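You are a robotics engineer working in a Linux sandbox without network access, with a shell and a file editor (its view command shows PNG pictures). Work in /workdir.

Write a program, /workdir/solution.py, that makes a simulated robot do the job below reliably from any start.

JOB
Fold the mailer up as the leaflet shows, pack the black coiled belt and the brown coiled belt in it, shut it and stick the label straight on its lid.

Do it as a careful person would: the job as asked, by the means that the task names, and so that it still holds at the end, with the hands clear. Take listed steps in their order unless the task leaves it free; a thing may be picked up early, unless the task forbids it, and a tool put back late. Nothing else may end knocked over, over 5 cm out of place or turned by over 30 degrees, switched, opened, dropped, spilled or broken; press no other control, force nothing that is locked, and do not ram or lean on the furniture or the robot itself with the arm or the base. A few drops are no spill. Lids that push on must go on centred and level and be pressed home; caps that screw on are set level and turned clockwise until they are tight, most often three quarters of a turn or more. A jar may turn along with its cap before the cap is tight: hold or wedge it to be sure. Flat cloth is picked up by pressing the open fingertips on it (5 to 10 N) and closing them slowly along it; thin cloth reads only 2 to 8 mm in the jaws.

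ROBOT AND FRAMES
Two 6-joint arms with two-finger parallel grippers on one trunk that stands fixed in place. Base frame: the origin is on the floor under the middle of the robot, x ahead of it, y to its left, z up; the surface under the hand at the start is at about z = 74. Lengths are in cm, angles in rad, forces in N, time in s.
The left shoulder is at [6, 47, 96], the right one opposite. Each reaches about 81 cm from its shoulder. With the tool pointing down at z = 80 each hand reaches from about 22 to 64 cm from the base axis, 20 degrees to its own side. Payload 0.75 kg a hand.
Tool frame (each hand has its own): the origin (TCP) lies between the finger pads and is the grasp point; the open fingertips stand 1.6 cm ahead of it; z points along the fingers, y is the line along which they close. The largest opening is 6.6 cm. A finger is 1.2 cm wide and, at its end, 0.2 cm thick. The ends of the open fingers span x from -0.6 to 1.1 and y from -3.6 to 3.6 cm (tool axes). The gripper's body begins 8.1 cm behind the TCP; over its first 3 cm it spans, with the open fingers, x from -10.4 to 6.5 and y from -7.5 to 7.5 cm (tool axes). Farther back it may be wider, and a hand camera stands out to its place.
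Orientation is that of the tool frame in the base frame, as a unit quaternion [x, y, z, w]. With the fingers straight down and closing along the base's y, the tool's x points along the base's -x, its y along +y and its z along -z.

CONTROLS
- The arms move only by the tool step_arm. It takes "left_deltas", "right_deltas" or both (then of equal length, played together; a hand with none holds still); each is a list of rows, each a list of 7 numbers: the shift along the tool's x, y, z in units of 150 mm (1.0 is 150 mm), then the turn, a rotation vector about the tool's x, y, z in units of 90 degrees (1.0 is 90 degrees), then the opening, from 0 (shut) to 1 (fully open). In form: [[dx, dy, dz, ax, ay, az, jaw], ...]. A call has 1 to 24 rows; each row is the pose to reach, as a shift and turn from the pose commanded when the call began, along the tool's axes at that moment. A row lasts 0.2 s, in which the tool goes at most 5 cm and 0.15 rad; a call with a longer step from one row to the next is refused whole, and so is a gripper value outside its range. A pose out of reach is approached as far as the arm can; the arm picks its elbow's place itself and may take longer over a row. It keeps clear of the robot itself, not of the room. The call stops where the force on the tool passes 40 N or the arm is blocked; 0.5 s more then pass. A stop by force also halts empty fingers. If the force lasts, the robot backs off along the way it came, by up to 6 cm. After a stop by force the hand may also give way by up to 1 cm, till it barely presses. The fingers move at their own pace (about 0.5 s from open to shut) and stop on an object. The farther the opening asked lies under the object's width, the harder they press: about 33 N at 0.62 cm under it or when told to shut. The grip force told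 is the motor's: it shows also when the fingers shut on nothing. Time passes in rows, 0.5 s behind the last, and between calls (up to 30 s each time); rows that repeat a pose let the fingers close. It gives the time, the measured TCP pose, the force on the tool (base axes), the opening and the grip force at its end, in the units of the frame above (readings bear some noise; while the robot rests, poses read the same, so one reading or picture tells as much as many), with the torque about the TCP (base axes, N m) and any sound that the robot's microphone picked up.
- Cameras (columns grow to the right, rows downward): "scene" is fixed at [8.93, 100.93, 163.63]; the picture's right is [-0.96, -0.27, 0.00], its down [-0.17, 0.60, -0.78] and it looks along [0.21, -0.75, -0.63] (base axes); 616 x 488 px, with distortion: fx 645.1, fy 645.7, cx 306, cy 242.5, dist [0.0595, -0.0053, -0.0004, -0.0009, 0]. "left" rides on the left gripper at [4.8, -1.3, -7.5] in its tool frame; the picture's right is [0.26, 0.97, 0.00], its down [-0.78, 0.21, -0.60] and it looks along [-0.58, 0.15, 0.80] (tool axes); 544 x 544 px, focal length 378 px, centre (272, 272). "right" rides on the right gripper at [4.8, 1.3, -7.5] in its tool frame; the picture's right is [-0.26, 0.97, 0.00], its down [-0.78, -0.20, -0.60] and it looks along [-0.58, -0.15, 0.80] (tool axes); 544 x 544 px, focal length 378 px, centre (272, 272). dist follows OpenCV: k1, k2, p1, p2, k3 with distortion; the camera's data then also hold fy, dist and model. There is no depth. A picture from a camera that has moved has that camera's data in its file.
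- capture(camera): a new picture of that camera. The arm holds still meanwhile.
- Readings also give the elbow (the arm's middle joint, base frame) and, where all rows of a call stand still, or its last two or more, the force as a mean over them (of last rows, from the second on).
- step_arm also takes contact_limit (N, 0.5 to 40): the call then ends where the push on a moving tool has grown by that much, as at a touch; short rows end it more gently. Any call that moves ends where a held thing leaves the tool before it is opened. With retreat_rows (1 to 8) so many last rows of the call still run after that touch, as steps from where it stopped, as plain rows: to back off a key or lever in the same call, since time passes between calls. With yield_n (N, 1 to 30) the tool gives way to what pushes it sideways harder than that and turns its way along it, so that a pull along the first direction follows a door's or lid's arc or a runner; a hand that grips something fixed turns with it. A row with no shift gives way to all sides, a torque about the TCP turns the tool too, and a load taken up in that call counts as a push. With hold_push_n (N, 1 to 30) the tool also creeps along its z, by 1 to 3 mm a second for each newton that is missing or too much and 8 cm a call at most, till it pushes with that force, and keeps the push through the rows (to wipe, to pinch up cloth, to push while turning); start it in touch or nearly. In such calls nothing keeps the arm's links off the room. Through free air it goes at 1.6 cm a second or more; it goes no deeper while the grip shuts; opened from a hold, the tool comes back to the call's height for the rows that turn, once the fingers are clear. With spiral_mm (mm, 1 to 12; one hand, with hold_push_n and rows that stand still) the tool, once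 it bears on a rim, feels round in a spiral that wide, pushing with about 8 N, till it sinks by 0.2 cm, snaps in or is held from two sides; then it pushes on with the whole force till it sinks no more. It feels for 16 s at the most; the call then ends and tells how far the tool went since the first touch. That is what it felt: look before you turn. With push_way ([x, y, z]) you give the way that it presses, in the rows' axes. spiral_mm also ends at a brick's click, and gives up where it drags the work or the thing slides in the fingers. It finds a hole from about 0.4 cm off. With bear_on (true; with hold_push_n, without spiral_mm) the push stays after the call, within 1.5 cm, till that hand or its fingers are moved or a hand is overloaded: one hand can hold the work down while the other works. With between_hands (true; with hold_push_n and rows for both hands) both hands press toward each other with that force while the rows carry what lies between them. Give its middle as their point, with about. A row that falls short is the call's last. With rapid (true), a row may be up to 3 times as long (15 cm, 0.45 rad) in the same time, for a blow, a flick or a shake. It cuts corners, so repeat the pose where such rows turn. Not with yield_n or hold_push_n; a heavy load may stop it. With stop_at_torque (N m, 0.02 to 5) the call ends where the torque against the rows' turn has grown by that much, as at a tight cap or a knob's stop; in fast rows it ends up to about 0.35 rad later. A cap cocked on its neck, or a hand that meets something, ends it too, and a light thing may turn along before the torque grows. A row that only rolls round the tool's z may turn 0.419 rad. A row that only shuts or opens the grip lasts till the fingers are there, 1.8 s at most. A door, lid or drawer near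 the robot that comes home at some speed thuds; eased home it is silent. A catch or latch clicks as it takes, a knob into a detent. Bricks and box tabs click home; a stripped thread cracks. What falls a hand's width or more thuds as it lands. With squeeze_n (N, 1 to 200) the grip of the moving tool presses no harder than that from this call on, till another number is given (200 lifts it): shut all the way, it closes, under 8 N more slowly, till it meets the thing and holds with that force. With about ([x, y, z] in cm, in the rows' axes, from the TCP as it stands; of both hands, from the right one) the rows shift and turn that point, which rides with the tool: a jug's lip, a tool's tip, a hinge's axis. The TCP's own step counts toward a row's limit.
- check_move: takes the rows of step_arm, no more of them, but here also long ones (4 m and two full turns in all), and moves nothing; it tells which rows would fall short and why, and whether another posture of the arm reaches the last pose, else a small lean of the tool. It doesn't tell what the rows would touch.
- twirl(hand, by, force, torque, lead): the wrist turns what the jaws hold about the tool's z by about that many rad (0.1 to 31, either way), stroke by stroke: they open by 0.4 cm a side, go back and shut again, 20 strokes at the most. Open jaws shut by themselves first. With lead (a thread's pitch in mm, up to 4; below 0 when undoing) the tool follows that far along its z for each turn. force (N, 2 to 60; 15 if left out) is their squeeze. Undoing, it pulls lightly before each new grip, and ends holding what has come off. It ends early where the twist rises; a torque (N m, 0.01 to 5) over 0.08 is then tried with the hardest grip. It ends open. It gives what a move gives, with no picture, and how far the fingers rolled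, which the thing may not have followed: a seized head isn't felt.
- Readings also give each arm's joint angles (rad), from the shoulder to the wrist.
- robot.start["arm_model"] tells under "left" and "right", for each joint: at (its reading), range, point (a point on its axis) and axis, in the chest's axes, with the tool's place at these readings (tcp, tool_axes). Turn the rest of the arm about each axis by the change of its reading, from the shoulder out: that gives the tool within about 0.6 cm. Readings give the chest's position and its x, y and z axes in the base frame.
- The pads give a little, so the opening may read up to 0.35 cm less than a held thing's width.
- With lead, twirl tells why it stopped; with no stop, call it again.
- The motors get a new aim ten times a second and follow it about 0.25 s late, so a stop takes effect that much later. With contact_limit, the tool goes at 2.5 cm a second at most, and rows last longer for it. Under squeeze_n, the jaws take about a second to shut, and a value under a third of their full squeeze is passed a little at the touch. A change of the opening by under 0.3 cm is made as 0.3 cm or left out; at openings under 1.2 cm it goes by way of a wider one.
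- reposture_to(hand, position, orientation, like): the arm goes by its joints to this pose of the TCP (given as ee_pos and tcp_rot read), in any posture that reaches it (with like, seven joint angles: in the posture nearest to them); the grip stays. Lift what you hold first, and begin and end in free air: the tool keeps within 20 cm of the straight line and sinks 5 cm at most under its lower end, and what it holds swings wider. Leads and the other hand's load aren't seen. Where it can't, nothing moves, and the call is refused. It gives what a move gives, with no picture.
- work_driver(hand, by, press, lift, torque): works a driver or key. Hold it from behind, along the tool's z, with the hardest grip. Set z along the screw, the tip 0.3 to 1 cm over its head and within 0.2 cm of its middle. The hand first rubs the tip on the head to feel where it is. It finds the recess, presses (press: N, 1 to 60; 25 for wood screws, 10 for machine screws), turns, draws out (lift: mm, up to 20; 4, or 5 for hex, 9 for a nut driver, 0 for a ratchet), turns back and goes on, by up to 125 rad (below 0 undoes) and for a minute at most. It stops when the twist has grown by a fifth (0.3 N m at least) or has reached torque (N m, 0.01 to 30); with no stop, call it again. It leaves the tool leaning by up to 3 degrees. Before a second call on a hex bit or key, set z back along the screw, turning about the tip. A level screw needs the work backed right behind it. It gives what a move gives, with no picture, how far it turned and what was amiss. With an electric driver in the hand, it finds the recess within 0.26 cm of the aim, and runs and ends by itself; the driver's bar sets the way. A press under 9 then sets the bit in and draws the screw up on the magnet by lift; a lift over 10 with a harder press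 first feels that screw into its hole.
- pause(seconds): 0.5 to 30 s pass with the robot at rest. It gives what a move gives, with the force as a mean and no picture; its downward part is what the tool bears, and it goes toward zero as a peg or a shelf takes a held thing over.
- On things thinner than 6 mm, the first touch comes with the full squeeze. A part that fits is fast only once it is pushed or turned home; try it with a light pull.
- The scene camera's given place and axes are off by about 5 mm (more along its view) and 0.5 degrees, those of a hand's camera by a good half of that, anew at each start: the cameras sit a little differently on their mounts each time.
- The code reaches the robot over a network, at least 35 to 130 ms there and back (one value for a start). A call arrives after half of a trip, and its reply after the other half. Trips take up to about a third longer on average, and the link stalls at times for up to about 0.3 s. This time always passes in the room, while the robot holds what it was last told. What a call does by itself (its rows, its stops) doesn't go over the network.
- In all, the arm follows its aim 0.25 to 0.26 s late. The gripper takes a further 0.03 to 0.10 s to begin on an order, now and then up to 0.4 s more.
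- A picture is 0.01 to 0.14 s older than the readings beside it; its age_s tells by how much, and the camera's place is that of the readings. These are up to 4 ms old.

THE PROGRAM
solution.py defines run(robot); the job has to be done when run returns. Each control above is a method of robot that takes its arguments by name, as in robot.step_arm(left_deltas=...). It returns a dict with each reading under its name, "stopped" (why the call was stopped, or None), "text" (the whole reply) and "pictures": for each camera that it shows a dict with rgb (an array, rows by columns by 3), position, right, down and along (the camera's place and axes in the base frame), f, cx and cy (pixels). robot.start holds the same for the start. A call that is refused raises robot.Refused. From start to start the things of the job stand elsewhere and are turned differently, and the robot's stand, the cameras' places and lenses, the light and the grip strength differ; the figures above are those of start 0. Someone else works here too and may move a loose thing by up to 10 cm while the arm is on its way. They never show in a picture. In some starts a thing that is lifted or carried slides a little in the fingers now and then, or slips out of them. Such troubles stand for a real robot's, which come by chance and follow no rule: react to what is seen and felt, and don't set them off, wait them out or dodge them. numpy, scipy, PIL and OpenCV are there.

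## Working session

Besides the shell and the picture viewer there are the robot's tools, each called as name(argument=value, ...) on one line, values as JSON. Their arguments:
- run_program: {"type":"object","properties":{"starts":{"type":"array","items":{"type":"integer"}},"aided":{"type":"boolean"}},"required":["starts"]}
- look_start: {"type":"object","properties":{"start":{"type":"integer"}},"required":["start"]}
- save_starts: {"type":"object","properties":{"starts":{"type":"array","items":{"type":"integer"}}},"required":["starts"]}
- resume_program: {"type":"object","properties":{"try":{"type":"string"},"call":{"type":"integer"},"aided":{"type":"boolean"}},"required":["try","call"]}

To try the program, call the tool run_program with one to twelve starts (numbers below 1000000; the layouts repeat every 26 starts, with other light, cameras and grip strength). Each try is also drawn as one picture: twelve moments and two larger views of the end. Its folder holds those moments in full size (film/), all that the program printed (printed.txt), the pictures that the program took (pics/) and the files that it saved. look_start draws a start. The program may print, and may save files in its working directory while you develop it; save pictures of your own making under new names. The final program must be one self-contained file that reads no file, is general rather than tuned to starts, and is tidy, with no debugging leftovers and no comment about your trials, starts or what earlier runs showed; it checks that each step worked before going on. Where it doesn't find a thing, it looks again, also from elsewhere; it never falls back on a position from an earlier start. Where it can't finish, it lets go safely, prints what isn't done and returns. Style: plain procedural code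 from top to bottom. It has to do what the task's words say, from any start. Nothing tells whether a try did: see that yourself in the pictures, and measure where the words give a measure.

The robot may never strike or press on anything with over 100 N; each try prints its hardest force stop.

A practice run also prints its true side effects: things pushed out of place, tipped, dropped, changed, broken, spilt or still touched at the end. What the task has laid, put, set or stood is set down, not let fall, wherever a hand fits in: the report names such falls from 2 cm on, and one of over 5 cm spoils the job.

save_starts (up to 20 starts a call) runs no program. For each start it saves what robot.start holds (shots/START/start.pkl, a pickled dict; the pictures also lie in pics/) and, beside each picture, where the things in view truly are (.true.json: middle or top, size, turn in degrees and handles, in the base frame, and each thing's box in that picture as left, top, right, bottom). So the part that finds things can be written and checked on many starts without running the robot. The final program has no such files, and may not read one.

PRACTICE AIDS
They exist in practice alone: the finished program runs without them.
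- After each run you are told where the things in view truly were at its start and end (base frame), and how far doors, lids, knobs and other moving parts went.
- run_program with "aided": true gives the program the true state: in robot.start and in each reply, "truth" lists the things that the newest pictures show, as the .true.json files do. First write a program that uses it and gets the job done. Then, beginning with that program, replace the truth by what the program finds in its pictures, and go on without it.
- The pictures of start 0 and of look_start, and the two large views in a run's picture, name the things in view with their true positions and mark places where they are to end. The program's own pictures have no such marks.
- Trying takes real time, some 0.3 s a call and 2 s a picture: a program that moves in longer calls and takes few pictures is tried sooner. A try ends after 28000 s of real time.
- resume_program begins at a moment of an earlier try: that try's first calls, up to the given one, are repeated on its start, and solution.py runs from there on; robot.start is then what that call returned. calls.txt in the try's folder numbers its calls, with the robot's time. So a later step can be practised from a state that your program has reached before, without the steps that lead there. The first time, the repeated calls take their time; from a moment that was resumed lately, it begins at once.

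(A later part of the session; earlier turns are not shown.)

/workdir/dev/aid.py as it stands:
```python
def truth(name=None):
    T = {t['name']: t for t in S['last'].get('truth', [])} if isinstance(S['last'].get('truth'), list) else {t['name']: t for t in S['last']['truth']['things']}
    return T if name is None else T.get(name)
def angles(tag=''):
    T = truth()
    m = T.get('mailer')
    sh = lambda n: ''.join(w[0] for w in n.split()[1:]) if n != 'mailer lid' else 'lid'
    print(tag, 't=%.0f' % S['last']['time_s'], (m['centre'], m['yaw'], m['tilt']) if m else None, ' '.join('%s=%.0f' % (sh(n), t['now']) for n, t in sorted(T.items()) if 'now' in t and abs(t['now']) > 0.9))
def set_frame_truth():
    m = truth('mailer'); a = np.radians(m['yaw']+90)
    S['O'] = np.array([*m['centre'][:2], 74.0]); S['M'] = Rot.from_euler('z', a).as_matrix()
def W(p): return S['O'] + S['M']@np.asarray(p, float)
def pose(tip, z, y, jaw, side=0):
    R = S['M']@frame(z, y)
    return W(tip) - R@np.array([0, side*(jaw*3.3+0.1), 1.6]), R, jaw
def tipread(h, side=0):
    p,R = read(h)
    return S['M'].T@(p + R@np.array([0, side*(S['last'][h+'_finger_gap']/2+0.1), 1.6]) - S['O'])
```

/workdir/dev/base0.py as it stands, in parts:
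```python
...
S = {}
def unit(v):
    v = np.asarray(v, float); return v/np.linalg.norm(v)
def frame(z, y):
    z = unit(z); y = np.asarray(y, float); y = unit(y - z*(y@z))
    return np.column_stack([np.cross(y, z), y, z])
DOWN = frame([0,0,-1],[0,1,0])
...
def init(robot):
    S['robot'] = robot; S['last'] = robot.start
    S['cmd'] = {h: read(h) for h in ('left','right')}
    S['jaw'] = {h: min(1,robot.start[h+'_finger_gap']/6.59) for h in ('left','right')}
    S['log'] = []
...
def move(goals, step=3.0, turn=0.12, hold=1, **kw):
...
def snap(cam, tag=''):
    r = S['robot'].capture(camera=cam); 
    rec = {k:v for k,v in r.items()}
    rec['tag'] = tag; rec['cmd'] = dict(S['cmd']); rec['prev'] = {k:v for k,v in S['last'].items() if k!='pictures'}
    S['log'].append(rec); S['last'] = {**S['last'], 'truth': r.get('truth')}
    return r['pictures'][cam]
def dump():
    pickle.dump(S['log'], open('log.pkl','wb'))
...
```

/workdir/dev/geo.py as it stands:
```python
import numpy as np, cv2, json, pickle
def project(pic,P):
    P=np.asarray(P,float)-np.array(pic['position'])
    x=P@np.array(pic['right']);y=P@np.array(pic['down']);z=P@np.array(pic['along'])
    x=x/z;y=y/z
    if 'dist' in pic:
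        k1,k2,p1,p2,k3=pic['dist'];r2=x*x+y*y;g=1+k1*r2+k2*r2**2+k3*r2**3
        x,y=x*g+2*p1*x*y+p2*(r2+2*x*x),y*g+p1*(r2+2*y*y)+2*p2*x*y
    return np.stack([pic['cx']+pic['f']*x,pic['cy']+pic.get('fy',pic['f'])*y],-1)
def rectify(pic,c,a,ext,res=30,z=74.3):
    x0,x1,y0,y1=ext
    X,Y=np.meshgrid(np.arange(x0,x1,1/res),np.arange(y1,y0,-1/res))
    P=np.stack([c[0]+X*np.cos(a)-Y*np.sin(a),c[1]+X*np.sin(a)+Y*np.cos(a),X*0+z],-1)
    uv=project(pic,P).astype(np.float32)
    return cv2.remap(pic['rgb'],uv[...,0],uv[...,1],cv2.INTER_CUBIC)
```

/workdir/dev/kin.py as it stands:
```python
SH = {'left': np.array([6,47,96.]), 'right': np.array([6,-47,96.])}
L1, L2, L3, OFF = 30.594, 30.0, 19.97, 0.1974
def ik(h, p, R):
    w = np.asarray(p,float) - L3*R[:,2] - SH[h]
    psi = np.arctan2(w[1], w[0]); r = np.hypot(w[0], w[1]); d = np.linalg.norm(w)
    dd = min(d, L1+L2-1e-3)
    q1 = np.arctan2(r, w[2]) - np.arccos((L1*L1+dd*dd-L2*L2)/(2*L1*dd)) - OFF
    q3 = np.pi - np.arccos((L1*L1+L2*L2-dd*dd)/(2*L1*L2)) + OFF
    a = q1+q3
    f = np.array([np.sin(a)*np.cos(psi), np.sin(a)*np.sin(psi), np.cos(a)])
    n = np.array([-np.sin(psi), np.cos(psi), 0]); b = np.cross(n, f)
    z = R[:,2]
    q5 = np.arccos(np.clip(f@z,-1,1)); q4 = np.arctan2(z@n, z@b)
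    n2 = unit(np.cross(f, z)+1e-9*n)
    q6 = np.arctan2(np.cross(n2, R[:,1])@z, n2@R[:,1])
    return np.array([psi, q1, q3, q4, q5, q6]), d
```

View /workdir/tmp/s.png

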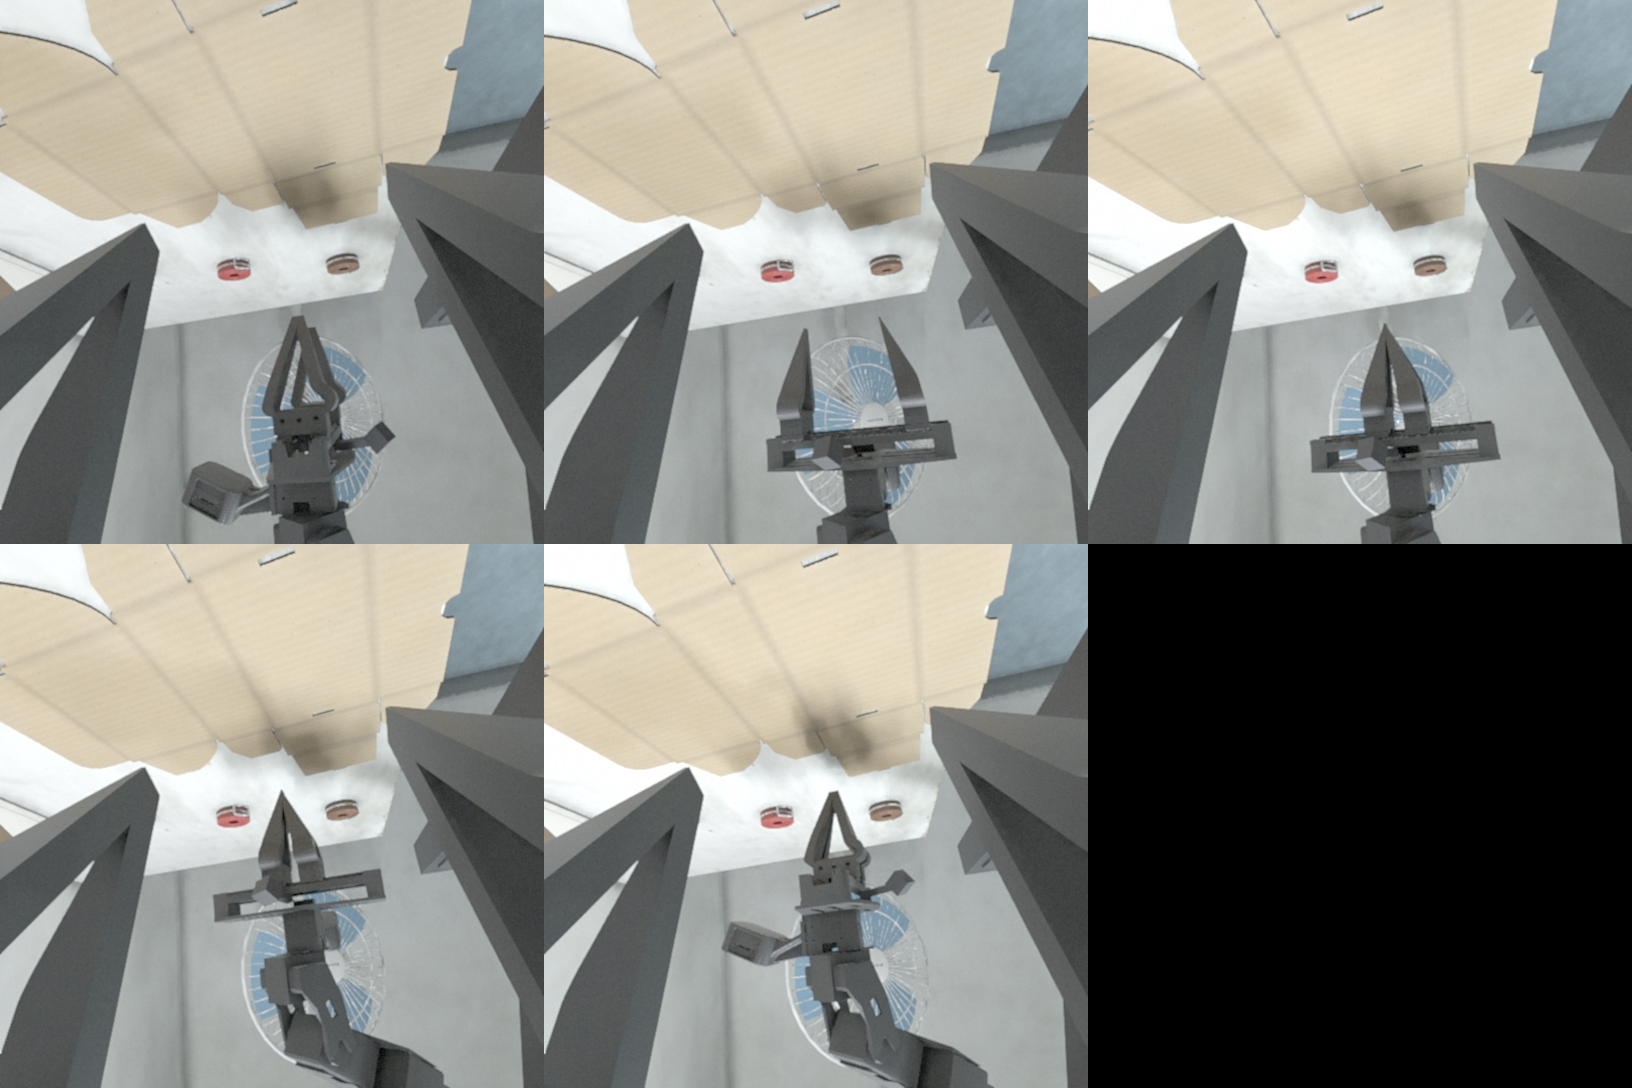

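```bash
cd /workdir; python3 - <<'EOF'
import sys;sys.path.insert(0,'/workdir/dev')
from geo import *
from PIL import Image
from scipy.spatial.transform import Rotation as Rot
L=pickle.load(open('runs/008_start20/log.pkl','rb'))
out=[];res=22
for rec,ax in [(L[4],0),(L[1],1),(L[2],1)]:
    pic=rec['pictures']['right']; p=np.array(rec['prev']['left_ee_pos']);R=Rot.from_quat(rec['prev']['left_tcp_rot']).as_matrix()
    A,Z=np.meshgrid(np.arange(-13,11,1/res),np.arange(-24,5,1/res))
    P=p+A[...,None]*R[:,ax]+Z[...,None]*R[:,2]
    uv=project(pic,P).astype(np.float32)
    o=cv2.remap(pic['rgb'],uv[...,0],uv[...,1],cv2.INTER_CUBIC)
    o=np.ascontiguousarray(np.clip((o/255.)**0.55*255,0,255).astype(np.uint8))
    for a in range(-12,11):
        for z in range(-23,5):
            cv2.circle(o,(int((a+13)*res),int((z+24)*res)),2 if (a%5==0 and z%5==0) else 1,(255,0,0) if a==0 or z==0 else (0,0,255),-1)
    out.append(o)
Image.fromarray(np.hstack(out)).save('tmp/s.png')
EOF
```

```text
(no output)
```

View /workdir/tmp/s.png

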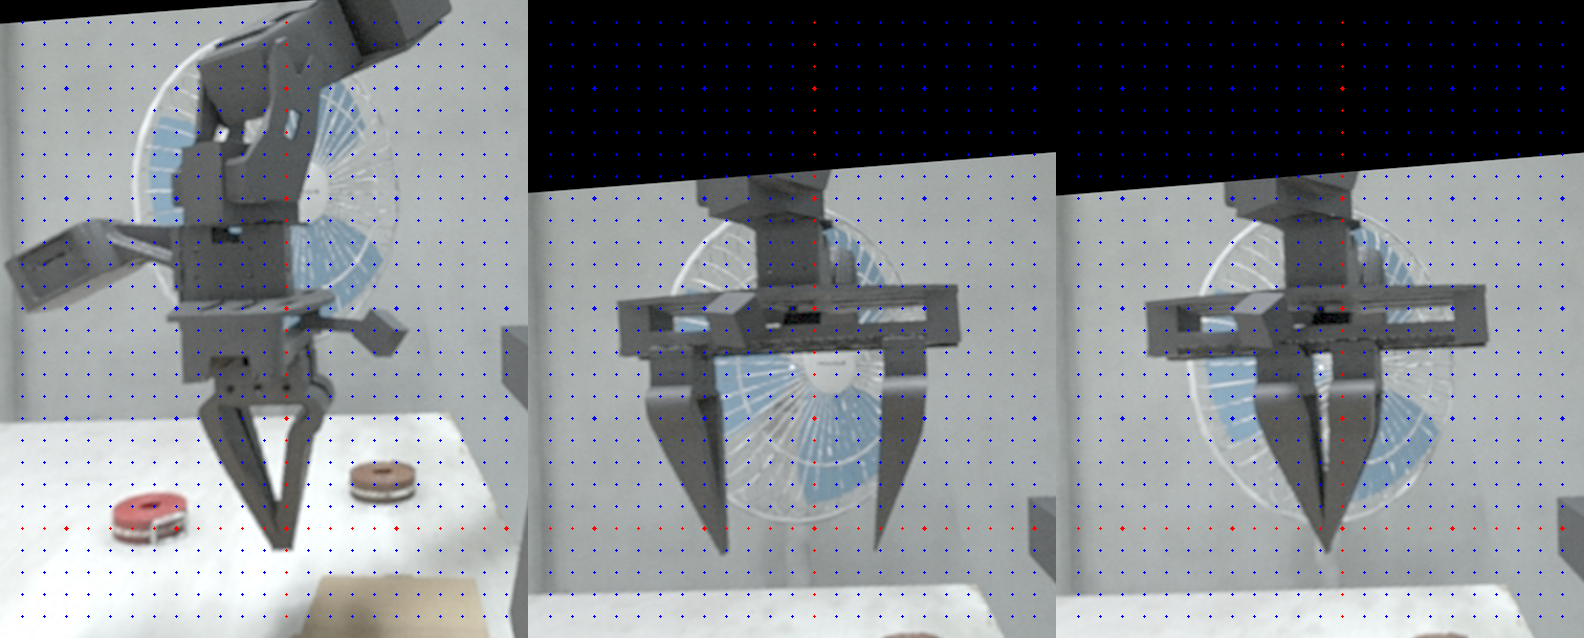

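```bash
cd /workdir; cat dev/base0.py dev/kin.py dev/aid.py > solution.py; cat >> solution.py <<'EOF'
def run(robot):
    init(robot)
    set_frame_truth()
    c,s = np.cos(np.radians(45)), np.sin(np.radians(45))
    zr=[0.2,0.5,-1]; yr=[0,1,0]
    zl=[0,-c,-s]; yl=[0,s,-c]
    L=lambda y,z,**k: move({'left':pose([2.,y,z],zl,yl,1,1)},**k)
    move({'right':pose([0,-5,6],zr,yr,0),'left':pose([2.,24,8],zl,yl,1,1)})
    move({'right':pose([0,-5,1],zr,yr,0),'left':pose([2.,23,1],zl,yl,1,1)},step=1.5)
    r=move({'right':pose([0,-5,-1],zr,yr,0),'left':pose([2.,23,-0.5],zl,yl,1,1)},step=0.3); print(r['left_contact_force'],r['right_contact_force'])
    L(20.0,-0.4,step=0.5)
    for a in [10,20,30,40]:
        t=np.radians(a); r=L(15.2+4.7*np.cos(t),5.6*np.sin(t),step=0.5); print(tipread('left',1),r['left_contact_force'])
    snap('scene'); angles('lifted')
    L(22,3.6); snap('scene'); angles('released')
    L(22,0,step=0.5); L(16,0.0,step=1); angles('under'); L(14,0.3,step=1); angles('under'); snap('left')
    for top in [45,70,90,110,130]:
        for a in range(15,top+1,15):
            t=np.radians(a); r=L(8.82+4.5*np.cos(t)+0.3*np.sin(t),4.5*np.sin(t),hold=0)
        t=np.radians(top); r=L(8.82+4.5*np.cos(t)+0.3*np.sin(t),4.5*np.sin(t),hold=2)
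        snap('scene'); angles('at %d'%top); print(tipread('left',1),r['left_contact_force'])
        L(14,1.0); snap('scene'); angles('   released')
    S['last']=robot.pause(seconds=20); angles()
    dump()
EOF
```

```text
(no output)
```

run_program(starts=[20], aided=true)

```text
start 20: the program ran to its end; ended at 81 s after 64 calls; force stops 0; side effects: pk box is still touched; picture: runs/009_start20/film.png
truly, at the start (base frame, cm): mailer middle [33.8, 1.6, 74.1], turned -84.0 degrees; coiled belt middle [61.7, 25.5, 74.9], turned -159.0 degrees; mailer inside top [34.2, 1.7, 74.3], turned -84.0 degrees; coiled belt middle [31.9, 36.9, 74.9], turned 130.0 degrees; label middle [37.5, -29.2, 81.5], turned -101.0 degrees; mailer left inner wall middle [32.0, 19.8, 74.1], turned to -0.0 degrees (shut 90.0, open 0.0); mailer left wall top middle [32.3, 16.6, 74.1], turned to -0.0 degrees (shut 90.0, open 0.0); mailer left back ear middle [40.7, 13.1, 74.1], turned to 0.0 degrees (shut 90.0, open 0.0); mailer left outer wall middle [32.6, 13.4, 74.1], turned to -0.0 degrees (shut 90.0, open 0.0); coiled belt middle [48.4, 30.8, 74.9], turned -130.0 degrees; mailer left lid wing middle [48.8, 13.0, 74.1], turned to 0.0 degrees (shut 90.0, open 0.0); mailer right front ear middle [26.9, -9.9, 74.1], turned to -0.0 degrees (shut 90.0, open 0.0); mailer left front ear middle [24.8, 11.5, 74.1], turned to -0.0 degrees (shut 90.0, open 0.0); mailer right outer wall middle [35.0, -10.1, 74.1], turned to -0.0 degrees (shut 90.0, open 0.0); mailer right wall top middle [35.3, -13.4, 74.1], turned to -0.0 degrees (shut 90.0, open 0.0); mailer front wall middle [25.8, 0.8, 74.1], turned to 0.0 degrees (shut 90.0, open 0.0)
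truly, at the end (base frame, cm): mailer middle [34.6, 2.2, 74.1], turned -86.0 degrees; coiled belt middle [61.7, 25.5, 74.9], turned -159.0 degrees; mailer inside top [35.0, 2.2, 74.3], turned -86.0 degrees; coiled belt middle [31.9, 36.9, 74.9], turned 130.0 degrees; label middle [37.5, -29.2, 81.5], turned -101.0 degrees; mailer left outer wall middle [33.8, 14.0, 74.2], turned to 0.2 degrees (shut 90.0, open 0.0); mailer left wall top middle [33.6, 17.2, 74.2], turned to -1.6 degrees (shut 90.0, open 0.0); mailer right outer wall middle [35.3, -9.6, 74.2], turned to 0.0 degrees (shut 90.0, open 0.0); mailer left inner wall middle [33.4, 20.4, 74.2], turned to 3.1 degrees (shut 90.0, open 0.0); mailer left back ear middle [41.8, 13.4, 74.2], turned to 0.0 degrees (shut 90.0, open 0.0); mailer front wall middle [26.5, 1.7, 74.2], turned to 0.0 degrees (shut 90.0, open 0.0); mailer right front ear middle [27.3, -9.1, 74.2], turned to 0.0 degrees (shut 90.0, open 0.0); mailer right wall top middle [35.6, -12.9, 74.2], turned to -0.0 degrees (shut 90.0, open 0.0); mailer back wall middle [42.7, 2.7, 74.2], turned to 0.0 degrees (shut 90.0, open 0.0); mailer right back ear middle [43.2, -8.0, 74.2], turned to 0.0 degrees (shut 90.0, open 0.0); mailer right inner wall middle [35.8, -16.1, 74.2], turned to -0.0 degrees (shut 90.0, open 0.0)
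truly, parts that move: mailer left inner wall turns from 90 (shut) to 0 (open) degrees: -0 at the start, -0 to 19.5 on the way, 3.1 at the end; mailer left wall top turns from 90 (shut) to 0 (open) degrees: -0 at the start, -1.6 to 14.4 on the way, -1.6 at the end; mailer left back ear turns from 90 (shut) to 0 (open) degrees: 0 at the start, 0 to 0 on the way, 0 at the end; mailer left outer wall turns from 90 (shut) to 0 (open) degrees: -0 at the start, -0 to 0.2 on the way, 0.2 at the end; mailer left lid wing turns from 90 (shut) to 0 (open) degrees: 0 at the start, 0 to 0 on the way, 0 at the end; mailer right front ear turns from 90 (shut) to 0 (open) degrees: -0 at the start, -0 to -0 on the way, 0 at the end; mailer left front ear turns from 90 (shut) to 0 (open) degrees: -0 at the start, -0 to -0 on the way, -0 at the end; mailer right outer wall turns from 90 (shut) to 0 (open) degrees: -0 at the start, -0 to -0 on the way, 0 at the end
NEWKEY left joints allow a turn about the tool's z of : [2.269, -3.665]
NEWKEY right joints allow a turn about the tool's z of : [2.618, -3.491]
[-7.2, 6.2, 13.6] [-6.4, -7.6, 17.6]
[ 2.85 21.21  0.21] [1.4, 8.6, -4.9]
[ 3.03 21.02  1.42] [0.9, 8.8, -3.0]
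[ 3.04 20.65  2.47] [1.3, 7.4, -2.1]
[ 3.03 20.19  3.3 ] [-0.7, 10.3, 1.1]
lifted t=14 ([34.5, 2.0, 74.1], -86.0, 0) liw=20 lwt=14
released t=16 ([34.5, 2.0, 74.1], -86.0, 0) liw=3 lwt=-2
under t=21 ([34.5, 2.1, 74.1], -86.0, 0) liw=3 lwt=-2
under t=22 ([34.5, 2.1, 74.1], -86.0, 0) liw=3 lwt=-2
NEWKEY left_mean force : [-0.17, 0.68, -3.88]
NEWKEY right_mean force : [-4.1, -6.45, 15.56]
at 45 t=26 ([34.5, 2.1, 74.1], -86.0, 0) liw=3 lwt=-2
[ 1.8  12.64  2.65] [0.4, 0.8, -4.0]
   released t=27 ([34.5, 2.1, 74.1], -86.0, 0) liw=3 lwt=-2
at 70 t=32 ([34.5, 2.1, 74.1], -86.0, 0) liw=3 lwt=-2
[ 1.75 11.12  3.48] [-0.6, 0.6, -4.2]
   released t=33 ([34.5, 2.1, 74.1], -86.0, 0) liw=3 lwt=-2
at 90 t=40 ([34.6, 2.1, 74.1], -86.0, 0) liw=3 lwt=-2
[1.89 9.25 4.33] [-2.3, 1.6, -0.7]
   released t=41 ([34.6, 2.1, 74.1], -86.0, 0) liw=3 lwt=-2
at 110 t=49 ([34.6, 2.1, 74.1], -86.0, 0) liw=3 lwt=-2
[2.18 7.76 4.4 ] [-3.3, 3.2, 2.1]
   released t=50 ([34.6, 2.1, 74.1], -86.0, 0) liw=3 lwt=-2
at 130 t=58 ([34.6, 2.1, 74.1], -86.0, 0) liw=3 lwt=-2
[2.08 6.41 3.56] [-3.3, 4.4, 3.4]
   released t=60 ([34.6, 2.2, 74.1], -86.0, 0) liw=3 lwt=-2
 t=81 ([34.6, 2.2, 74.1], -86.0, 0) liw=3 lwt=-2
```

```bash
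cd /workdir; cat dev/base0.py dev/kin.py dev/aid.py > solution.py; cat >> solution.py <<'EOF'
def run(robot):
    init(robot)
    set_frame_truth()
    rng=np.random.default_rng(1)
    moves=[]
    park={'left':([28,38,100],DOWN,1),'right':([28,-38,100],DOWN,1)}
    for h in ('left','right'):
        move(park); n=0
        while n<22:
            az=rng.uniform(-np.pi,np.pi); t=np.radians(rng.uniform(0,45))
            z=np.array([np.sin(t)*np.cos(az),np.sin(t)*np.sin(az),-np.cos(t)])
            a=rng.uniform(-1.7,1.7); R=frame(z,[-np.sin(a),np.cos(a),0])
            p=np.array([rng.uniform(30,48),rng.uniform(-14,14)+S['O'][1],rng.uniform(84,97)])
            q,d=ik(h,p,R)
            if d>58 or abs(q[5])>2.7 or q[4]>1.95 or q[4]<0.4 or abs(q[3])>1.4: continue
            cam=p+R@[4.8,0,-7.5]; al=R@unit([-0.45,0,0.88]); hit=S['M'].T@(cam+al*(74-cam[2])/al[2]-S['O'])
            if not(-6<hit[0]<18 and abs(hit[1])<13) or (p-20*z)[0]<26: continue
            q0=np.array(S['last'][h+'_joint angles'])
            r=move({h:(p,R,1)},hold=1); n+=1
            moves.append((h,S['cmd'][h],{k:v for k,v in r.items() if k!='pictures'}))
            snap(h,h)
            for k in range(2):
                r=move({h:(p+rng.uniform(-1.5,1.5,3),R,1)},hold=1)
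                moves.append((h,S['cmd'][h],{k:v for k,v in r.items() if k!='pictures'}))
    move(park); snap('scene','scene')
    dump(); pickle.dump(moves,open('moves.pkl','wb'))
EOF
```

```text
(no output)
```

run_program(starts=[20,6,23], aided=true)

```text
start 20: the program ran to its end; ended at 237 s after 180 calls; force stops 0; side effects: none; picture: runs/010_start20/film.png
truly, at the start (base frame, cm): mailer middle [33.8, 1.6, 74.1], turned -84.0 degrees; coiled belt middle [61.7, 25.5, 74.9], turned -159.0 degrees; mailer inside top [34.2, 1.7, 74.3], turned -84.0 degrees; coiled belt middle [31.9, 36.9, 74.9], turned 130.0 degrees; label middle [37.5, -29.2, 81.5], turned -101.0 degrees; mailer left inner wall middle [32.0, 19.8, 74.1], turned to -0.0 degrees (shut 90.0, open 0.0); mailer left wall top middle [32.3, 16.6, 74.1], turned to -0.0 degrees (shut 90.0, open 0.0); mailer left back ear middle [40.7, 13.1, 74.1], turned to 0.0 degrees (shut 90.0, open 0.0); mailer left outer wall middle [32.6, 13.4, 74.1], turned to -0.0 degrees (shut 90.0, open 0.0); coiled belt middle [48.4, 30.8, 74.9], turned -130.0 degrees; mailer left lid wing middle [48.8, 13.0, 74.1], turned to 0.0 degrees (shut 90.0, open 0.0); mailer right front ear middle [26.9, -9.9, 74.1], turned to -0.0 degrees (shut 90.0, open 0.0); mailer left front ear middle [24.8, 11.5, 74.1], turned to -0.0 degrees (shut 90.0, open 0.0); mailer right outer wall middle [35.0, -10.1, 74.1], turned to -0.0 degrees (shut 90.0, open 0.0); mailer right wall top middle [35.3, -13.4, 74.1], turned to -0.0 degrees (shut 90.0, open 0.0); mailer front wall middle [25.8, 0.8, 74.1], turned to 0.0 degrees (shut 90.0, open 0.0)
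truly, at the end (base frame, cm): mailer middle [33.8, 1.6, 74.1], turned -84.0 degrees; coiled belt middle [61.7, 25.5, 74.9], turned -159.0 degrees; mailer inside top [34.2, 1.7, 74.3], turned -84.0 degrees; coiled belt middle [31.9, 36.9, 74.9], turned 130.0 degrees; label middle [37.5, -29.2, 81.5], turned -101.0 degrees; label feeder middle [41.7, -30.0, 77.7], turned -101.0 degrees; mailer left inner wall middle [32.0, 19.8, 74.1], turned to -0.0 degrees (shut 90.0, open 0.0); coiled belt middle [48.4, 30.8, 74.9], turned -130.0 degrees; mailer left wall top middle [32.3, 16.6, 74.1], turned to -0.0 degrees (shut 90.0, open 0.0); mailer right inner wall middle [35.6, -16.6, 74.1], turned to -0.0 degrees (shut 90.0, open 0.0); mailer left outer wall middle [32.6, 13.4, 74.1], turned to -0.0 degrees (shut 90.0, open 0.0); mailer right wall top middle [35.3, -13.4, 74.1], turned to -0.0 degrees (shut 90.0, open 0.0); mailer left front ear middle [24.8, 11.5, 74.1], turned to -0.0 degrees (shut 90.0, open 0.0); mailer left back ear middle [40.7, 13.1, 74.1], turned to 0.0 degrees (shut 90.0, open 0.0); mailer right outer wall middle [35.0, -10.1, 74.1], turned to -0.0 degrees (shut 90.0, open 0.0); mailer left lid wing middle [48.8, 13.0, 74.1], turned to 0.0 degrees (shut 90.0, open 0.0)
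truly, parts that move: mailer left inner wall turns from 90 (shut) to 0 (open) degrees: -0 at the start, -0 to -0 on the way, -0 at the end; mailer left wall top turns from 90 (shut) to 0 (open) degrees: -0 at the start, -0 to -0 on the way, -0 at the end; mailer left back ear turns from 90 (shut) to 0 (open) degrees: 0 at the start, 0 to 0 on the way, 0 at the end; mailer left outer wall turns from 90 (shut) to 0 (open) degrees: -0 at the start, -0 to -0 on the way, -0 at the end; mailer left lid wing turns from 90 (shut) to 0 (open) degrees: 0 at the start, 0 to 0 on the way, 0 at the end; mailer right front ear turns from 90 (shut) to 0 (open) degrees: -0 at the start, -0 to -0 on the way, -0 at the end; mailer left front ear turns from 90 (shut) to 0 (open) degrees: -0 at the start, -0 to -0 on the way, -0 at the end; mailer right outer wall turns from 90 (shut) to 0 (open) degrees: -0 at the start, -0 to -0 on the way, -0 at the end
NEWKEY left joints allow a turn about the tool's z of : [3.316, -2.618]
NEWKEY right joints allow a turn about the tool's z of : [2.618, -3.316]

start 6: the program ran to its end; ended at 218 s after 180 calls; force stops 0; side effects: none; picture: runs/010_start6/film.png
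truly, at the start (base frame, cm): mailer middle [38.4, -1.3, 74.1], turned -83.0 degrees; coiled belt middle [36.1, 33.1, 74.9], turned -99.0 degrees; mailer inside top [38.8, -1.2, 74.3], turned -83.0 degrees; coiled belt middle [50.4, 21.1, 74.9], turned -51.0 degrees; label middle [61.4, -34.3, 81.5], turned -121.0 degrees; mailer right front ear middle [31.8, -12.8, 74.1], turned to -0.0 degrees (shut 90.0, open 0.0); mailer right outer wall middle [39.8, -13.0, 74.1], turned to -0.0 degrees (shut 90.0, open 0.0); mailer right wall top middle [40.2, -16.3, 74.1], turned to -0.0 degrees (shut 90.0, open 0.0); mailer right inner wall middle [40.5, -19.4, 74.1], turned to -0.0 degrees (shut 90.0, open 0.0); mailer front wall middle [30.4, -2.2, 74.1], turned to 0.0 degrees (shut 90.0, open 0.0); mailer right back ear middle [47.6, -11.0, 74.1], turned to 0.0 degrees (shut 90.0, open 0.0); mailer left wall top middle [36.7, 13.7, 74.1], turned to -0.0 degrees (shut 90.0, open 0.0); mailer back wall middle [46.5, -0.3, 74.1], turned to -0.0 degrees (shut 90.0, open 0.0); mailer left inner wall middle [36.4, 16.9, 74.1], turned to -0.0 degrees (shut 90.0, open 0.0); mailer left outer wall middle [37.1, 10.5, 74.1], turned to -0.0 degrees (shut 90.0, open 0.0); mailer left front ear middle [29.3, 8.5, 74.1], turned to -0.0 degrees (shut 90.0, open 0.0)
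truly, at the end (base frame, cm): mailer middle [38.4, -1.3, 74.1], turned -83.0 degrees; coiled belt middle [36.1, 33.1, 74.9], turned -99.0 degrees; mailer inside top [38.8, -1.2, 74.3], turned -83.0 degrees; coiled belt middle [50.4, 21.1, 74.9], turned -51.0 degrees; label middle [61.4, -34.3, 81.5], turned -121.0 degrees; coiled belt middle [48.4, 30.8, 74.9], turned -130.0 degrees; mailer right inner wall middle [40.5, -19.4, 74.1], turned to -0.0 degrees (shut 90.0, open 0.0); mailer left inner wall middle [36.4, 16.9, 74.1], turned to -0.0 degrees (shut 90.0, open 0.0); mailer right wall top middle [40.2, -16.3, 74.1], turned to -0.0 degrees (shut 90.0, open 0.0); mailer left wall top middle [36.7, 13.7, 74.1], turned to -0.0 degrees (shut 90.0, open 0.0); mailer right outer wall middle [39.8, -13.0, 74.1], turned to -0.0 degrees (shut 90.0, open 0.0); mailer left outer wall middle [37.1, 10.5, 74.1], turned to -0.0 degrees (shut 90.0, open 0.0); mailer left front ear middle [29.3, 8.5, 74.1], turned to -0.0 degrees (shut 90.0, open 0.0); mailer left back ear middle [45.1, 10.3, 74.1], turned to 0.0 degrees (shut 90.0, open 0.0); mailer right back ear middle [47.6, -11.0, 74.1], turned to 0.0 degrees (shut 90.0, open 0.0); label feeder middle [65.1, -36.5, 77.7], turned -121.0 degrees
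truly, parts that move: mailer right front ear turns from 90 (shut) to 0 (open) degrees: -0 at the start, -0 to -0 on the way, -0 at the end; mailer right outer wall turns from 90 (shut) to 0 (open) degrees: -0 at the start, -0 to -0 on the way, -0 at the end; mailer right wall top turns from 90 (shut) to 0 (open) degrees: -0 at the start, -0 to -0 on the way, -0 at the end; mailer right inner wall turns from 90 (shut) to 0 (open) degrees: -0 at the start, -0 to -0 on the way, -0 at the end; mailer front wall turns from 90 (shut) to 0 (open) degrees: 0 at the start, 0 to 0 on the way, 0 at the end; mailer right back ear turns from 90 (shut) to 0 (open) degrees: 0 at the start, 0 to 0 on the way, 0 at the end; mailer left wall top turns from 90 (shut) to 0 (open) degrees: -0 at the start, -0 to -0 on the way, -0 at the end; mailer back wall turns from 90 (shut) to 0 (open) degrees: -0 at the start, -0 to -0 on the way, -0 at the end
NEWKEY left joints allow a turn about the tool's z of : [3.316, -2.618]
NEWKEY right joints allow a turn about the tool's z of : [2.618, -3.316]

start 23: the program ran to its end; ended at 213 s after 180 calls; force stops 0; side effects: none; picture: runs/010_start23/film.png
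truly, at the start (base frame, cm): mailer middle [33.1, 8.4, 74.1], turned -89.0 degrees; coiled belt middle [63.9, 22.3, 74.9], turned -74.0 degrees; mailer inside top [33.5, 8.4, 74.3], turned -89.0 degrees; coiled belt middle [46.9, 26.3, 74.9], turned -61.0 degrees; label middle [49.8, -27.4, 81.5], turned -73.0 degrees; mailer left back ear middle [40.9, 19.2, 74.1], turned to 0.0 degrees (shut 90.0, open 0.0); mailer left outer wall middle [32.9, 20.2, 74.1], turned to -0.0 degrees (shut 90.0, open 0.0); mailer left wall top middle [32.9, 23.5, 74.1], turned to -0.0 degrees (shut 90.0, open 0.0); mailer left inner wall middle [32.8, 26.6, 74.1], turned to -0.0 degrees (shut 90.0, open 0.0); mailer right inner wall middle [33.4, -9.9, 74.1], turned to -0.0 degrees (shut 90.0, open 0.0); mailer right wall top middle [33.3, -6.7, 74.1], turned to -0.0 degrees (shut 90.0, open 0.0); mailer right outer wall middle [33.3, -3.4, 74.1], turned to -0.0 degrees (shut 90.0, open 0.0); mailer back wall middle [41.2, 8.5, 74.1], turned to -0.0 degrees (shut 90.0, open 0.0); mailer left front ear middle [25.0, 19.0, 74.1], turned to -0.0 degrees (shut 90.0, open 0.0); mailer left lid wing middle [49.0, 18.5, 74.1], turned to 0.0 degrees (shut 90.0, open 0.0); mailer right back ear middle [41.2, -2.3, 74.1], turned to 0.0 degrees (shut 90.0, open 0.0)
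truly, at the end (base frame, cm): mailer middle [33.1, 8.4, 74.1], turned -89.0 degrees; coiled belt middle [63.9, 22.3, 74.9], turned -74.0 degrees; coiled belt middle [46.9, 26.3, 74.9], turned -61.0 degrees; label middle [49.8, -27.4, 81.5], turned -73.0 degrees; mailer left inner wall middle [32.8, 26.6, 74.1], turned to -0.0 degrees (shut 90.0, open 0.0); mailer left wall top middle [32.9, 23.5, 74.1], turned to -0.0 degrees (shut 90.0, open 0.0); mailer left outer wall middle [32.9, 20.2, 74.1], turned to -0.0 degrees (shut 90.0, open 0.0); mailer left front ear middle [25.0, 19.0, 74.1], turned to -0.0 degrees (shut 90.0, open 0.0); coiled belt middle [48.4, 35.8, 74.9], turned -130.0 degrees; mailer left back ear middle [40.9, 19.2, 74.1], turned to 0.0 degrees (shut 90.0, open 0.0); label feeder middle [53.9, -26.2, 77.7], turned -73.0 degrees; mailer right inner wall middle [33.4, -9.9, 74.1], turned to -0.0 degrees (shut 90.0, open 0.0); mailer left lid wing middle [49.0, 18.5, 74.1], turned to 0.0 degrees (shut 90.0, open 0.0); mailer front wall middle [25.1, 8.2, 74.1], turned to -0.0 degrees (shut 90.0, open 0.0); mailer right wall top middle [33.3, -6.7, 74.1], turned to -0.0 degrees (shut 90.0, open 0.0); mailer back wall middle [41.2, 8.5, 74.1], turned to -0.0 degrees (shut 90.0, open 0.0)
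truly, parts that move: mailer left back ear turns from 90 (shut) to 0 (open) degrees: 0 at the start, 0 to 0 on the way, 0 at the end; mailer left outer wall turns from 90 (shut) to 0 (open) degrees: -0 at the start, -0 to -0 on the way, -0 at the end; mailer left wall top turns from 90 (shut) to 0 (open) degrees: -0 at the start, -0 to -0 on the way, -0 at the end; mailer left inner wall turns from 90 (shut) to 0 (open) degrees: -0 at the start, -0 to -0 on the way, -0 at the end; mailer right inner wall turns from 90 (shut) to 0 (open) degrees: -0 at the start, -0 to -0 on the way, -0 at the end; mailer right wall top turns from 90 (shut) to 0 (open) degrees: -0 at the start, -0 to -0 on the way, -0 at the end; mailer right outer wall turns from 90 (shut) to 0 (open) degrees: -0 at the start, -0 to -0 on the way, -0 at the end; mailer back wall turns from 90 (shut) to 0 (open) degrees: -0 at the start, -0 to -0 on the way, -0 at the end
NEWKEY left joints allow a turn about the tool's z of : [3.316, -2.618]
NEWKEY right joints allow a turn about the tool's z of : [2.618, -3.316]
NEWKEY right hand out of reach, approached as far as the arm can : row 5 (row 5: the arm is stretched; short by 0.7 cm and 0.122 rad)
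STOPPED None ['right hand out of reach, approached as far as the arm can: row 5 (row 5: the arm is stretched; short by 0.7 cm and 0.122 rad)']
STOPPED None ['right hand out of reach, approached as far as the arm can: row 1 (row 1: the arm is stretched; short by 0.3 cm and 0.052 rad)']
STOPPED None ['right hand out of reach, approached as far as the arm can: row 2 (row 2: the arm is stretched; short by 0.7 cm and 0.105 rad)']
```

```bash
cd /workdir; cat dev/base0.py dev/kin.py > /tmp/t.py; cat >> /tmp/t.py <<'EOF'
np.set_printoptions(precision=3, suppress=True, linewidth=160)
for run in ['010_start20','010_start6','010_start23']:
    M=pickle.load(open(f'/workdir/runs/{run}/moves.pkl','rb'))
    for h in ('left','right'):
        E=[];D=[];Q=[];F=[]
        prev=None
        for hh,(p,R),r in M:
            if hh!=h: continue
            if any('out of reach' in k for k in r): break
            qc,_=ik(h,p,R); qr,_=ik(h,np.array(r[h+'_ee_pos']),Rot.from_quat(r[h+'_tcp_rot']).as_matrix())
            if prev is not None: E.append(qr-qc); D.append(qr-prev); Q.append(qr);F.append(r[h+'_contact_force'])
            prev=qr
        E,D,Q=map(np.array,(E,D,Q))
        print(run,h)
        for j in range(6):
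            a=E[D[:,j]>0.01,j];b=E[D[:,j]<-0.01,j]
            print('  j',j,'pos: %.4f +- %.4f'%(a.mean(),a.std()),'neg: %.4f +- %.4f'%(b.mean(),b.std()), 'band %.4f mid %.4f'%((b.mean()-a.mean())/2,(a.mean()+b.mean())/2))
EOF
python3 /tmp/t.py
```

```text
010_start20 left
  j 0 pos: 0.0001 +- 0.0020 neg: 0.0011 +- 0.0025 band 0.0005 mid 0.0006
  j 1 pos: -0.0047 +- 0.0043 neg: 0.0226 +- 0.0086 band 0.0136 mid 0.0090
  j 2 pos: -0.0097 +- 0.0067 neg: 0.0041 +- 0.0099 band 0.0069 mid -0.0028
  j 3 pos: 0.0035 +- 0.0030 neg: 0.0081 +- 0.0048 band 0.0023 mid 0.0058
  j 4 pos: -0.0002 +- 0.0053 neg: 0.0049 +- 0.0040 band 0.0025 mid 0.0024
  j 5 pos: -0.0035 +- 0.0033 neg: 0.0031 +- 0.0040 band 0.0033 mid -0.0002
010_start20 right
  j 0 pos: -0.0008 +- 0.0021 neg: 0.0008 +- 0.0033 band 0.0008 mid -0.0000
  j 1 pos: -0.0029 +- 0.0089 neg: 0.0222 +- 0.0044 band 0.0125 mid 0.0097
  j 2 pos: -0.0078 +- 0.0083 neg: 0.0053 +- 0.0089 band 0.0065 mid -0.0012
  j 3 pos: -0.0001 +- 0.0054 neg: 0.0034 +- 0.0035 band 0.0018 mid 0.0016
  j 4 pos: 0.0001 +- 0.0063 neg: 0.0062 +- 0.0075 band 0.0030 mid 0.0032
  j 5 pos: -0.0001 +- 0.0034 neg: 0.0044 +- 0.0037 band 0.0023 mid 0.0022
010_start6 left
  j 0 pos: -0.0017 +- 0.0025 neg: 0.0015 +- 0.0026 band 0.0016 mid -0.0001
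  j 1 pos: -0.0041 +- 0.0059 neg: 0.0228 +- 0.0075 band 0.0135 mid 0.0094
  j 2 pos: -0.0114 +- 0.0079 neg: 0.0043 +- 0.0089 band 0.0079 mid -0.0035
  j 3 pos: -0.0024 +- 0.0021 neg: 0.0045 +- 0.0037 band 0.0035 mid 0.0010
  j 4 pos: -0.0004 +- 0.0056 neg: 0.0057 +- 0.0050 band 0.0030 mid 0.0026
  j 5 pos: -0.0060 +- 0.0055 neg: 0.0009 +- 0.0042 band 0.0035 mid -0.0026
010_start6 right
  j 0 pos: -0.0012 +- 0.0025 neg: 0.0012 +- 0.0031 band 0.0012 mid 0.0000
  j 1 pos: -0.0001 +- 0.0096 neg: 0.0240 +- 0.0055 band 0.0120 mid 0.0120
  j 2 pos: -0.0130 +- 0.0083 neg: 0.0011 +- 0.0112 band 0.0071 mid -0.0059
  j 3 pos: -0.0050 +- 0.0048 neg: 0.0009 +- 0.0059 band 0.0029 mid -0.0021
  j 4 pos: 0.0039 +- 0.0071 neg: 0.0066 +- 0.0056 band 0.0013 mid 0.0052
  j 5 pos: -0.0021 +- 0.0056 neg: 0.0060 +- 0.0065 band 0.0040 mid 0.0019
010_start23 left
  j 0 pos: -0.0008 +- 0.0020 neg: 0.0012 +- 0.0020 band 0.0010 mid 0.0002
  j 1 pos: -0.0075 +- 0.0027 neg: 0.0203 +- 0.0056 band 0.0139 mid 0.0064
  j 2 pos: -0.0087 +- 0.0043 neg: 0.0084 +- 0.0051 band 0.0086 mid -0.0002
  j 3 pos: -0.0004 +- 0.0026 neg: 0.0051 +- 0.0024 band 0.0028 mid 0.0024
  j 4 pos: -0.0022 +- 0.0042 neg: 0.0048 +- 0.0034 band 0.0035 mid 0.0013
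  j 5 pos: -0.0044 +- 0.0026 neg: 0.0010 +- 0.0022 band 0.0027 mid -0.0017
010_start23 right
  j 0 pos: -0.0005 +- 0.0019 neg: 0.0008 +- 0.0019 band 0.0006 mid 0.0001
  j 1 pos: -0.0012 +- 0.0075 neg: 0.0245 +- 0.0049 band 0.0129 mid 0.0116
  j 2 pos: -0.0112 +- 0.0068 neg: -0.0013 +- 0.0077 band 0.0049 mid -0.0063
  j 3 pos: -0.0066 +- 0.0055 neg: 0.0002 +- 0.0070 band 0.0034 mid -0.0032
  j 4 pos: 0.0015 +- 0.0052 neg: 0.0072 +- 0.0051 band 0.0028 mid 0.0044
  j 5 pos: -0.0009 +- 0.0067 neg: 0.0044 +- 0.0044 band 0.0026 mid 0.0017
```

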